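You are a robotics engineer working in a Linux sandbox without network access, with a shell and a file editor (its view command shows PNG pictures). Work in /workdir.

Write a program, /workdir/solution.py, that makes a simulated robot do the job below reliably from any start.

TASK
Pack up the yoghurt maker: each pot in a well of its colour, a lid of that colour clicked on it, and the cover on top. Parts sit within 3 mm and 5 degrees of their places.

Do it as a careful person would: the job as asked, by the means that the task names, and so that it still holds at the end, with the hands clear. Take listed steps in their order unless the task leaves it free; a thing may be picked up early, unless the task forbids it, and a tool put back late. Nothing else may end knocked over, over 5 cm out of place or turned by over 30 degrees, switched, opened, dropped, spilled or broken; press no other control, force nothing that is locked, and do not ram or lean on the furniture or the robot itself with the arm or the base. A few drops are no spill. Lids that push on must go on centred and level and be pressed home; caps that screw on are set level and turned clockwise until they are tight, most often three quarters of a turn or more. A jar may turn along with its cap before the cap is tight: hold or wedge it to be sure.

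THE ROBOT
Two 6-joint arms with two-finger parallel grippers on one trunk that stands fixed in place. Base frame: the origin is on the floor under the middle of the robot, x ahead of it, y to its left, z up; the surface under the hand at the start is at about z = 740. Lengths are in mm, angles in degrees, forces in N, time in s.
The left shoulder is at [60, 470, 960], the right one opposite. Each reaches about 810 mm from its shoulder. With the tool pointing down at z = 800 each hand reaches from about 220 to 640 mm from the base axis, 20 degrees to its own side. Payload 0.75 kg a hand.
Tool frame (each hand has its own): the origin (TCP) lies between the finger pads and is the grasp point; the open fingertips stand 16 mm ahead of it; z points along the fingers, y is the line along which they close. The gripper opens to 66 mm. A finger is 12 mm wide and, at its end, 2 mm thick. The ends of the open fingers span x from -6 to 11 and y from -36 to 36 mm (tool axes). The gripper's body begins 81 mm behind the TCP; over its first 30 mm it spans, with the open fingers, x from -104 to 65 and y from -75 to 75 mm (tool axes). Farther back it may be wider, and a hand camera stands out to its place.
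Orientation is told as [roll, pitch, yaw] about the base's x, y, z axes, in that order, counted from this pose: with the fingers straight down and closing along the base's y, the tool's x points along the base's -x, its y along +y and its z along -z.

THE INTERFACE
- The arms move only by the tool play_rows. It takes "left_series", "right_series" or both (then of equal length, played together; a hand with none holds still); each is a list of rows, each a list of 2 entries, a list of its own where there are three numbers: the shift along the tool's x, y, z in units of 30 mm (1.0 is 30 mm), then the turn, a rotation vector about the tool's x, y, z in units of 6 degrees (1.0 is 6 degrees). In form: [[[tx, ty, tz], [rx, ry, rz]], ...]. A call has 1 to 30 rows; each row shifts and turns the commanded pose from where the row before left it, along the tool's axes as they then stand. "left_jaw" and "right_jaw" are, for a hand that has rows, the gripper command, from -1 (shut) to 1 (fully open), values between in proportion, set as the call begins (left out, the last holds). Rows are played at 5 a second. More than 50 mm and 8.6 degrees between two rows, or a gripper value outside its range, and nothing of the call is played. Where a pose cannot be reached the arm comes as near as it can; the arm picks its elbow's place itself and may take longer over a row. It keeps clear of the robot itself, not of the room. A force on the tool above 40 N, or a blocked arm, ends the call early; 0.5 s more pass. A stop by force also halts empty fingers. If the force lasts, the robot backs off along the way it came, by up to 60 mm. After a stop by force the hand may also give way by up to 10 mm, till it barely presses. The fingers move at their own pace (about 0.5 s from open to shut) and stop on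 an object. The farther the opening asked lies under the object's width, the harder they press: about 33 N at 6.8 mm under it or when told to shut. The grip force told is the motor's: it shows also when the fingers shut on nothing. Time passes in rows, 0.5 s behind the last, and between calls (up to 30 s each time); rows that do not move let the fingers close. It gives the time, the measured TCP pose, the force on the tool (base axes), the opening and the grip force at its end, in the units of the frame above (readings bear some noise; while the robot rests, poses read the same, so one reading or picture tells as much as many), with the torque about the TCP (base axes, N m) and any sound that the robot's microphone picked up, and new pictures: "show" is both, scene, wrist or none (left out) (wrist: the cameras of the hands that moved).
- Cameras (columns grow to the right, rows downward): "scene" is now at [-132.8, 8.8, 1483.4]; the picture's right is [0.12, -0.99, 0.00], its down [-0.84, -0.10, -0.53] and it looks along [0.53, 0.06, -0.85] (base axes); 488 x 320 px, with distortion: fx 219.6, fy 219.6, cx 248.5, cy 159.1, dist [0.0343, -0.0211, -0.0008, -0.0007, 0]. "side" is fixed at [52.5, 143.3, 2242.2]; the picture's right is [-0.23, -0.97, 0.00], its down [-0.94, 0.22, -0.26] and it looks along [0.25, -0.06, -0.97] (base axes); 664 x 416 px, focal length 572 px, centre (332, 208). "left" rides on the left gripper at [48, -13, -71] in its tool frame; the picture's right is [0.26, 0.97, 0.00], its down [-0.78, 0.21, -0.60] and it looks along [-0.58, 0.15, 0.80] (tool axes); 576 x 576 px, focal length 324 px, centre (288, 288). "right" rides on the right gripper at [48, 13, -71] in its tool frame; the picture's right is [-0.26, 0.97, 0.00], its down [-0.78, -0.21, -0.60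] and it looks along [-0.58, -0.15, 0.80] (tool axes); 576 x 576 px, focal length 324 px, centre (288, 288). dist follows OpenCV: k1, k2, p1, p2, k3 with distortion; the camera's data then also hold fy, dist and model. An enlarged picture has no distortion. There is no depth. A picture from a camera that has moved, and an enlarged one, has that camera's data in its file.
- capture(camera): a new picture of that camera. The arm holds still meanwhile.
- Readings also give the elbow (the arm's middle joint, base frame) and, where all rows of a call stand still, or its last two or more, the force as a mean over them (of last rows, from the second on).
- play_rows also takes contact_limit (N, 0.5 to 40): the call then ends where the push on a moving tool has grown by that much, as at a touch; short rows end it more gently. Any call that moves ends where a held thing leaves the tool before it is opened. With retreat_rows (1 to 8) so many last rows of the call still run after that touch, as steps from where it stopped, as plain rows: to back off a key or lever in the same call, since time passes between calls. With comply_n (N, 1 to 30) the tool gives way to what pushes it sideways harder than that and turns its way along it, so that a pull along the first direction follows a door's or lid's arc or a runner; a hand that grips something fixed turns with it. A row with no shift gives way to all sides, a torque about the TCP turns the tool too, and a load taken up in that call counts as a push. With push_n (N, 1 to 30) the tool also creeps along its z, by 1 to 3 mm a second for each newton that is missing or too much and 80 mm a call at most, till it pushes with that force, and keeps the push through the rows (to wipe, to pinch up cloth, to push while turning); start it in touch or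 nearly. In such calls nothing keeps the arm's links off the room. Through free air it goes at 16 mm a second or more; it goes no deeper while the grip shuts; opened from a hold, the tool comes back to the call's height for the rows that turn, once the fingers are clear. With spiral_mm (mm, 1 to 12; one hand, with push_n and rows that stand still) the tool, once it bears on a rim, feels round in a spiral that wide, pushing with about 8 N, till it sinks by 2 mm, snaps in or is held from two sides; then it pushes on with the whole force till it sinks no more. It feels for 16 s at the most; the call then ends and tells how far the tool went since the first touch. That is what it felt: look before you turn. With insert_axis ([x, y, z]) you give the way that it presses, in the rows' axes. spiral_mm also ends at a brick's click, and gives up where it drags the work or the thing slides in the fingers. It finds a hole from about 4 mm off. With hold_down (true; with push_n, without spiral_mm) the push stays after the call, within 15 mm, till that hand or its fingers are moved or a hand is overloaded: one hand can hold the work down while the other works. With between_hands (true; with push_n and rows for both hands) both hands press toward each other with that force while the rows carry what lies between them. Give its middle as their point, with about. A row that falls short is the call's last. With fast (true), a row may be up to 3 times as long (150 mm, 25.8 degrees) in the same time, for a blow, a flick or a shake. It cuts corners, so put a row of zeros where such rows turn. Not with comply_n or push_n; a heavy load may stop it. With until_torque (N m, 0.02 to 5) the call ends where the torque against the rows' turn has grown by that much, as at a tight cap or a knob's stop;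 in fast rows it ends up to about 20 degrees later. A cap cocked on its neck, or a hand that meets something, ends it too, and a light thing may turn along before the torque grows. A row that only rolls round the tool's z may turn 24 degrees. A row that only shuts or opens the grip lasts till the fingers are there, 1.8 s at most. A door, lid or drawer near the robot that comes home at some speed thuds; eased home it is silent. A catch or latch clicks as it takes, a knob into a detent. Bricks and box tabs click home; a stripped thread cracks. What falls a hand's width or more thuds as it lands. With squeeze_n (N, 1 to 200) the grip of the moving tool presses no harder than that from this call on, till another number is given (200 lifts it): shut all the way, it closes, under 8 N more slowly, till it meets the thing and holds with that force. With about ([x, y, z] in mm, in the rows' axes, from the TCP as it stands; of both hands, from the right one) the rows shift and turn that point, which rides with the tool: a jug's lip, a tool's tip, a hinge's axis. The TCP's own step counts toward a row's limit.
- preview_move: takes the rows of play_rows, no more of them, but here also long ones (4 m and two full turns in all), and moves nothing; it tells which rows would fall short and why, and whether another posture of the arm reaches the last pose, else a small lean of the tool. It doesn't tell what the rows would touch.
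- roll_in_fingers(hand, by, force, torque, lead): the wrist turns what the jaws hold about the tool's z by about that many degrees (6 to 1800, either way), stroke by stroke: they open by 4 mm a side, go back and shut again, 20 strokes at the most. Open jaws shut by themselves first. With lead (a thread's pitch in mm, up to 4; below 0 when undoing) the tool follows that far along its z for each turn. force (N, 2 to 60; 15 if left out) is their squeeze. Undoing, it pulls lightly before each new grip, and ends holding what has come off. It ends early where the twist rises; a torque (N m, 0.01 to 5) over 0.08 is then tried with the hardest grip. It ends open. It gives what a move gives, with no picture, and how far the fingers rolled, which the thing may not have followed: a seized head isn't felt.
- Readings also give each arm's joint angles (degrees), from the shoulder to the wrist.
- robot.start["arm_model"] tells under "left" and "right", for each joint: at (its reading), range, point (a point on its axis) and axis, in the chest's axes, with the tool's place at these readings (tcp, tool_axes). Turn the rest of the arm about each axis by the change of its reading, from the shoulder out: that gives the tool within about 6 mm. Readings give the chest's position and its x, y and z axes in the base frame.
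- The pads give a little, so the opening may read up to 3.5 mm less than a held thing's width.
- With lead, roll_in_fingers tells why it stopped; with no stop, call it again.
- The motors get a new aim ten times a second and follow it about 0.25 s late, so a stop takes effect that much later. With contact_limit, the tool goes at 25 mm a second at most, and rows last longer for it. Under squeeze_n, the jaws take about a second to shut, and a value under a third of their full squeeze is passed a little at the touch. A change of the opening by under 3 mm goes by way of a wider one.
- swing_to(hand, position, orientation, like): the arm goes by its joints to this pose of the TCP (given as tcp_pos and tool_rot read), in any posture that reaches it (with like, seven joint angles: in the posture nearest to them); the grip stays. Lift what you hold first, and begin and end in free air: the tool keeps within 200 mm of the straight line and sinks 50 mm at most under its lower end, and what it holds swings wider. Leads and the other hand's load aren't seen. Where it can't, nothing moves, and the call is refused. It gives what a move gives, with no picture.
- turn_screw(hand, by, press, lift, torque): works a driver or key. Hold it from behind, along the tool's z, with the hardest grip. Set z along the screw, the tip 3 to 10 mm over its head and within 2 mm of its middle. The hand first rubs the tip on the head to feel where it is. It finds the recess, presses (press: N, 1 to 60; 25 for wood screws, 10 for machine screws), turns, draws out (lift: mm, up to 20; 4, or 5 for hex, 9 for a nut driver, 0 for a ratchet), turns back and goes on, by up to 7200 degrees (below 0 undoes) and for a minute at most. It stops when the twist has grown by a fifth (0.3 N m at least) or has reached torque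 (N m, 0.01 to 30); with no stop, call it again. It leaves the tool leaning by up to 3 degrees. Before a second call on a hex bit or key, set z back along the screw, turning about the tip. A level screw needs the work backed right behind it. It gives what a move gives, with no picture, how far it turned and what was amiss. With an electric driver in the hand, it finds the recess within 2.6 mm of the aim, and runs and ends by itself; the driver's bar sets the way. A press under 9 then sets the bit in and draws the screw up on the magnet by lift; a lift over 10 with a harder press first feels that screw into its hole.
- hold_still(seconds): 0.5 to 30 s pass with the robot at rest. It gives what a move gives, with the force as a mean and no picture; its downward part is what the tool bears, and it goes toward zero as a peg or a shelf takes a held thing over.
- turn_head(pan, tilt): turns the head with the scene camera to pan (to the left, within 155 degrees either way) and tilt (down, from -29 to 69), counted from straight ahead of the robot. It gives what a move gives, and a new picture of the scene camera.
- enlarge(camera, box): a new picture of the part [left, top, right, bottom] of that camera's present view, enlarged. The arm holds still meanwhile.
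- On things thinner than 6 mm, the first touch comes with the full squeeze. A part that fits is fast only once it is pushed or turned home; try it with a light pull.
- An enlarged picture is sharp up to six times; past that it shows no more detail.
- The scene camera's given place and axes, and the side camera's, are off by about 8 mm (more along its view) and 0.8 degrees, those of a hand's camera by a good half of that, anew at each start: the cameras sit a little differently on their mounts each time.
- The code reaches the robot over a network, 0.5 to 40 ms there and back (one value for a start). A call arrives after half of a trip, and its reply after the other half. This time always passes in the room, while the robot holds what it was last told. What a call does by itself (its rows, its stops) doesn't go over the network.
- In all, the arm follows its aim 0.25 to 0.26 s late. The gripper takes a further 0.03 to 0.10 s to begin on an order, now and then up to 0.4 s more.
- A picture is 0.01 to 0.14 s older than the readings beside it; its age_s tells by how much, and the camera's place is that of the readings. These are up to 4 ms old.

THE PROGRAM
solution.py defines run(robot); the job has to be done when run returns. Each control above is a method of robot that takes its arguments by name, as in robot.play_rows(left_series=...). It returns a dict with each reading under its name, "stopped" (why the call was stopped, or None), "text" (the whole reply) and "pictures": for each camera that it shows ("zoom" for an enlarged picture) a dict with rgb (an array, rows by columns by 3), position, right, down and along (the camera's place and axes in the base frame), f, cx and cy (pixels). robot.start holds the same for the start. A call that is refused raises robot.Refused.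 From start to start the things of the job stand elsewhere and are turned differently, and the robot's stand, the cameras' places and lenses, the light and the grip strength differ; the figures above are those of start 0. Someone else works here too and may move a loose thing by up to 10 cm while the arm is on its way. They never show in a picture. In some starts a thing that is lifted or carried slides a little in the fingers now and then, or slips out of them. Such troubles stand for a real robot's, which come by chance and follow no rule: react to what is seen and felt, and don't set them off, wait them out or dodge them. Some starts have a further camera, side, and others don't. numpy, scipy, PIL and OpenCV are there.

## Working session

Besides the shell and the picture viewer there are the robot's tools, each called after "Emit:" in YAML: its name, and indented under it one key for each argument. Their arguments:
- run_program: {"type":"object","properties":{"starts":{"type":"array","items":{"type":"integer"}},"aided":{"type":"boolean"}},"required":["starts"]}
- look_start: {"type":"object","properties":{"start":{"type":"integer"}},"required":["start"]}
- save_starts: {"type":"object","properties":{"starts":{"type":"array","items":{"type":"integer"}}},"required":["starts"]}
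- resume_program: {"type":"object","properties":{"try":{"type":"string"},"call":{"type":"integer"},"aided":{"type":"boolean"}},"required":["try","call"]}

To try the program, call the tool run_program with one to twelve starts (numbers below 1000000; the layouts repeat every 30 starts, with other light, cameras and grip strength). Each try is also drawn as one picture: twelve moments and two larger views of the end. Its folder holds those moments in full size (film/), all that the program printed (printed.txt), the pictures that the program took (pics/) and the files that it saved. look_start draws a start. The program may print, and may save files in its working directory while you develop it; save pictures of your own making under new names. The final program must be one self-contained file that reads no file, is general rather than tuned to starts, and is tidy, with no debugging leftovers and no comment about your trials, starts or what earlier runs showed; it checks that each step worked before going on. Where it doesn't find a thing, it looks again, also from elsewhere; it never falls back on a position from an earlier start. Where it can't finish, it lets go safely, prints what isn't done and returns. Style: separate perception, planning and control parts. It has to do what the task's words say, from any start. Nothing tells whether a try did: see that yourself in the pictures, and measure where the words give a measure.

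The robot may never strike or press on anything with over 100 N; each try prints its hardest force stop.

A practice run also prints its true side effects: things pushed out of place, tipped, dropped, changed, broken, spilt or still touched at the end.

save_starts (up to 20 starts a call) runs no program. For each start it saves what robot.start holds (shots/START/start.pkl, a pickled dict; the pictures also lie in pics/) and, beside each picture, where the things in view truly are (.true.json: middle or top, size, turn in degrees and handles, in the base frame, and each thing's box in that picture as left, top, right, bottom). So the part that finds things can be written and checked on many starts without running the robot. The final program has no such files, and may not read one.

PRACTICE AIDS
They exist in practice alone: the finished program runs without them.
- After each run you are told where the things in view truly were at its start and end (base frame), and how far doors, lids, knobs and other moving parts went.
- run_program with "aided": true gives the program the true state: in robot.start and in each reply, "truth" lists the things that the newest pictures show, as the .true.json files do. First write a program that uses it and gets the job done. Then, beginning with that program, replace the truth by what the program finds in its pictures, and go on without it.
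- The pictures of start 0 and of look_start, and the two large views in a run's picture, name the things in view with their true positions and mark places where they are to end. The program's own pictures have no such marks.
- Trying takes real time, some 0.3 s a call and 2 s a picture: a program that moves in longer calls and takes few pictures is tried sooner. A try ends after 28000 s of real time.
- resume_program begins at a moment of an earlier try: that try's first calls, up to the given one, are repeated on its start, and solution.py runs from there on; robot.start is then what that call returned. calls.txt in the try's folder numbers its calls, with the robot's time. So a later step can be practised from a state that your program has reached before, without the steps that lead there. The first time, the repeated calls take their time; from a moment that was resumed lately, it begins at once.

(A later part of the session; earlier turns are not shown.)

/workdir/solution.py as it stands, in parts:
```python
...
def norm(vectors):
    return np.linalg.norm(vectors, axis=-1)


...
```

View /workdir/views/col051.png

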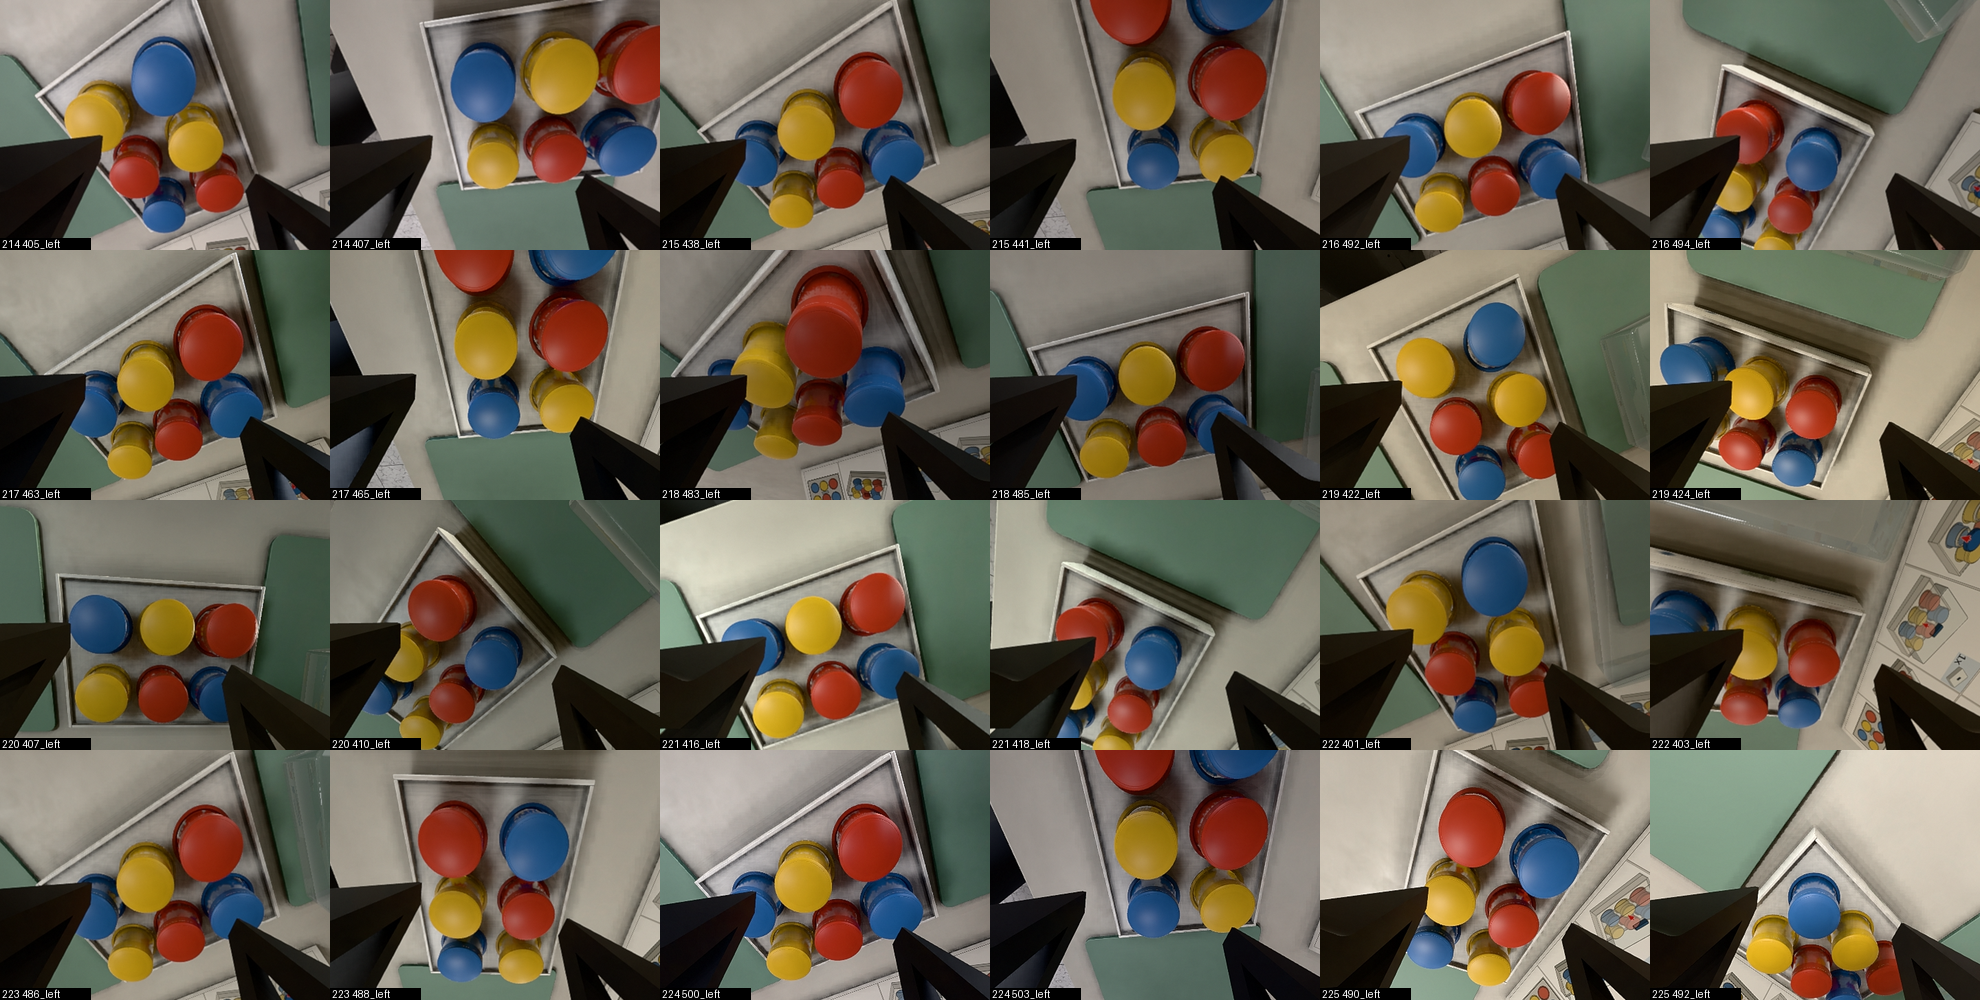

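View /workdir/views/col052.png

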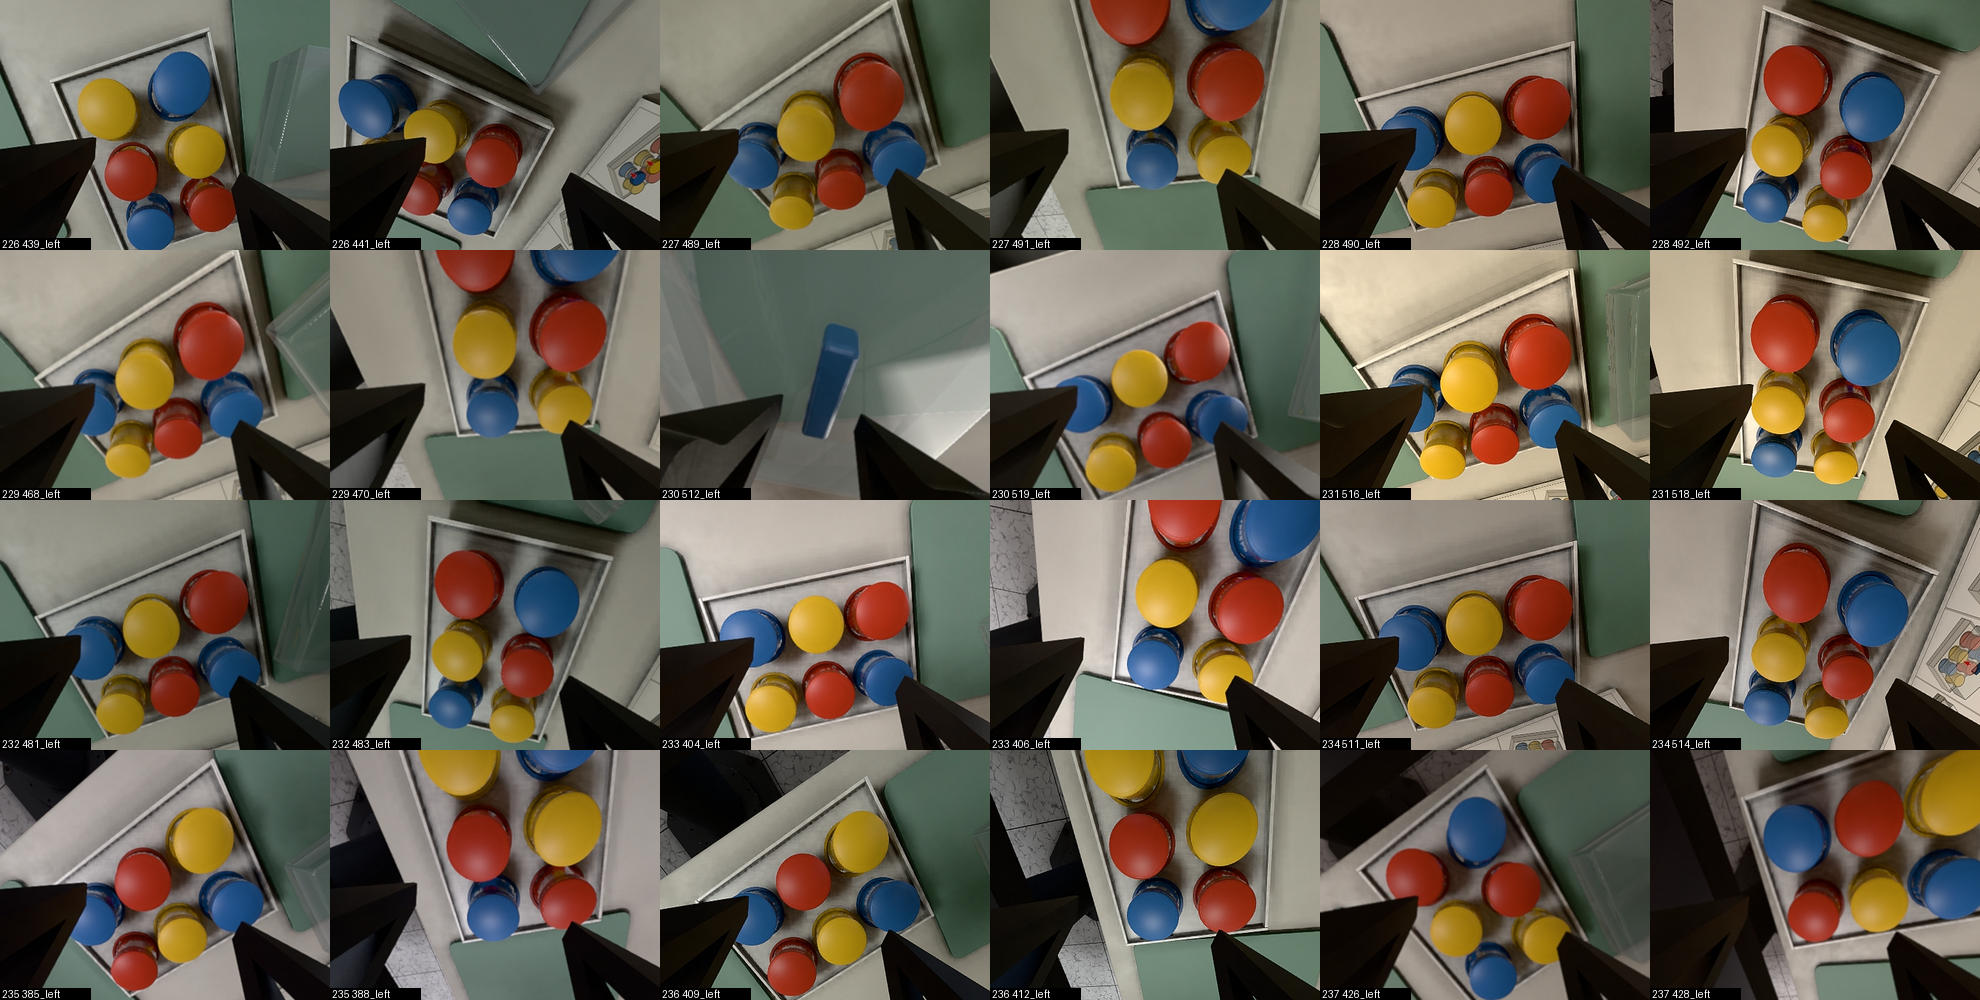

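View /workdir/views/s228.png

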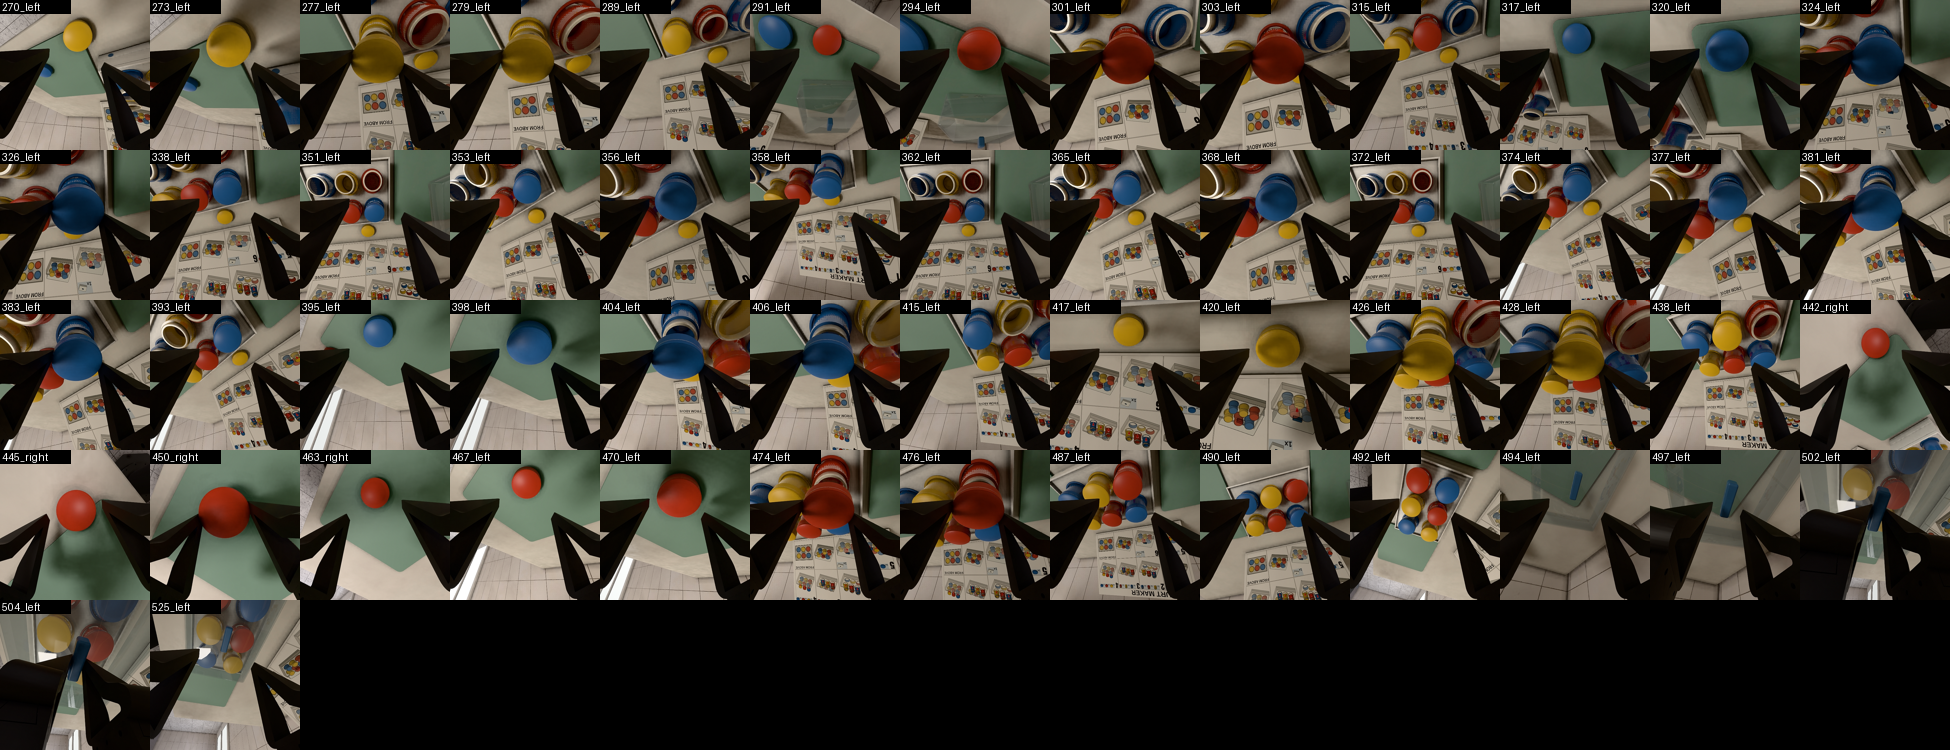

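View /workdir/views/s232.png

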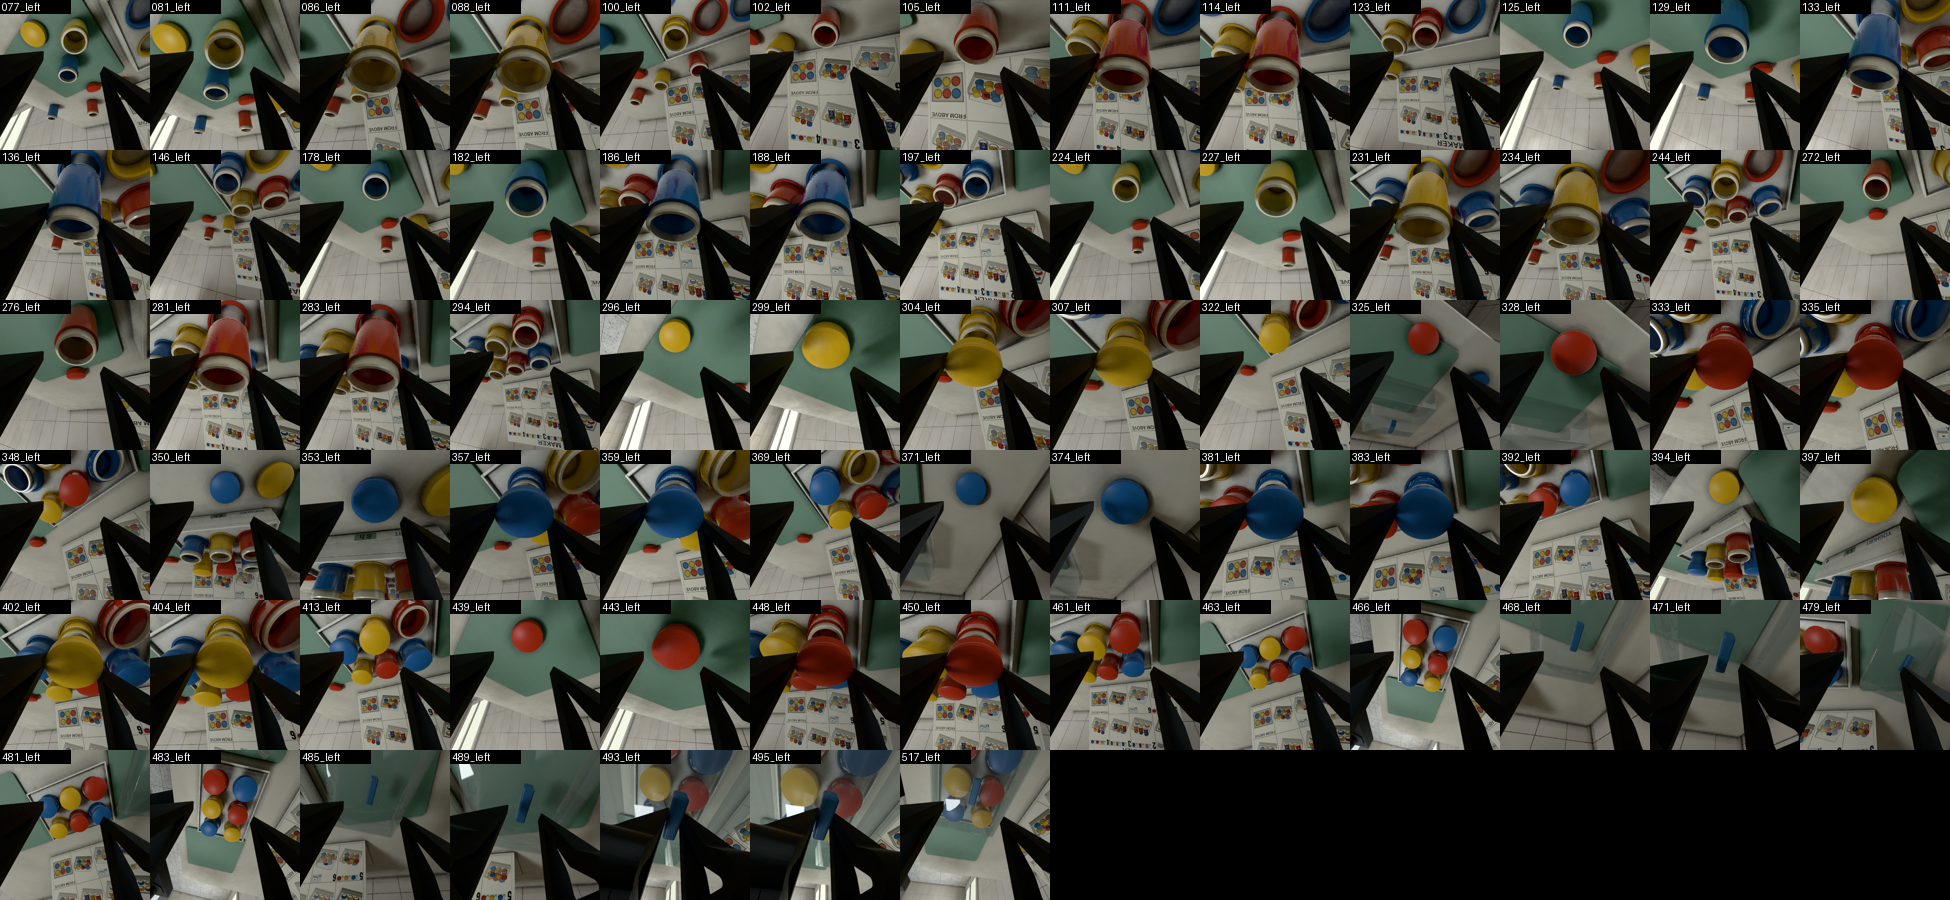

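```bash
cd /workdir; python - <<'E'
import numpy as np
B={226:(495,253,-176),227:(469,80,-90),228:(519,230,-90),229:(470,77,-91),230:(456,232,-84),231:(519,130,-90),232:(469,180,-90),233:(469,280,-90),234:(517,180,-96),235:(412,81,90),236:(392,133,92),237:(351,161,3)}
P={226:[(561,297),(428,209),(568,219),(422,287),(499,214),(491,292)],227:[(430,150),(508,9),(431,10),(508,151),(508,81),(430,81)],228:[(479,300),(479,230),(557,300),(480,161),(558,229),(557,160)],229:[(433,148),(507,6),(430,8),(510,146),(508,76),(431,78)],230:[(494,236),(502,167),(487,305),(424,158),(409,298),(417,228)],231:[(480,201),(480,130),(558,201),(479,60),(557,130),(559,61)],232:[(430,251),(431,180),(430,110),(509,250),(509,180),(509,110)],233:[(508,280),(430,280),(430,209),(507,350),(430,350),(508,211)],234:[(556,176),(478,184),(563,246),(472,114),(485,253),(550,106)],235:[(451,11),(373,151),(372,10),(450,151),(372,81),(451,81)],236:[(353,132),(430,135),(427,204),(356,62),(433,65),(350,202)],237:[(349,199),(352,122),(423,126),(280,197),(283,119),(419,203)]}
C={226:(494,253,4),227:(468,81,-90),228:(518,230,-90),229:(469,78,-91),230:(455,232,-84),231:(519,130,-90),232:(469,181,-90),233:(468,280,-90),234:(516,181,-96),235:(411,81,-90),236:(391,134,-88),237:(351,161,3)}
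for s,(x,y,a) in B.items():
    t=np.radians(a); R=np.array([[np.cos(t),np.sin(t)],[-np.sin(t),np.cos(t)]])
    q=(np.array(P[s])-[x,y])@R.T; W=np.array([(i,j) for i in(-70,0,70) for j in(-39,39)])
    print(s,'pots max off %.1f'%np.linalg.norm(q[:,None]-W,axis=2).min(1).max(),'cover off %.1f'%np.hypot(C[s][0]-x,C[s][1]-y),'turn',(C[s][2]-a+90)%180-90)
E
cmp solution.py runs/052_start237/solution.py && cmp solution.py runs/051_start214/solution.py && echo same
```

```text
226 pots max off 1.3 cover off 1.0 turn 0
227 pots max off 1.0 cover off 1.4 turn 0
228 pots max off 1.0 cover off 1.0 turn 0
229 pots max off 1.0 cover off 1.4 turn 0
230 pots max off 1.0 cover off 1.0 turn 0
231 pots max off 1.4 cover off 0.0 turn 0
232 pots max off 1.0 cover off 1.0 turn 0
233 pots max off 1.0 cover off 1.0 turn 0
234 pots max off 1.6 cover off 1.4 turn 0
235 pots max off 1.4 cover off 1.0 turn 0
236 pots max off 1.6 cover off 1.4 turn 0
237 pots max off 1.2 cover off 0.0 turn 0
same
```

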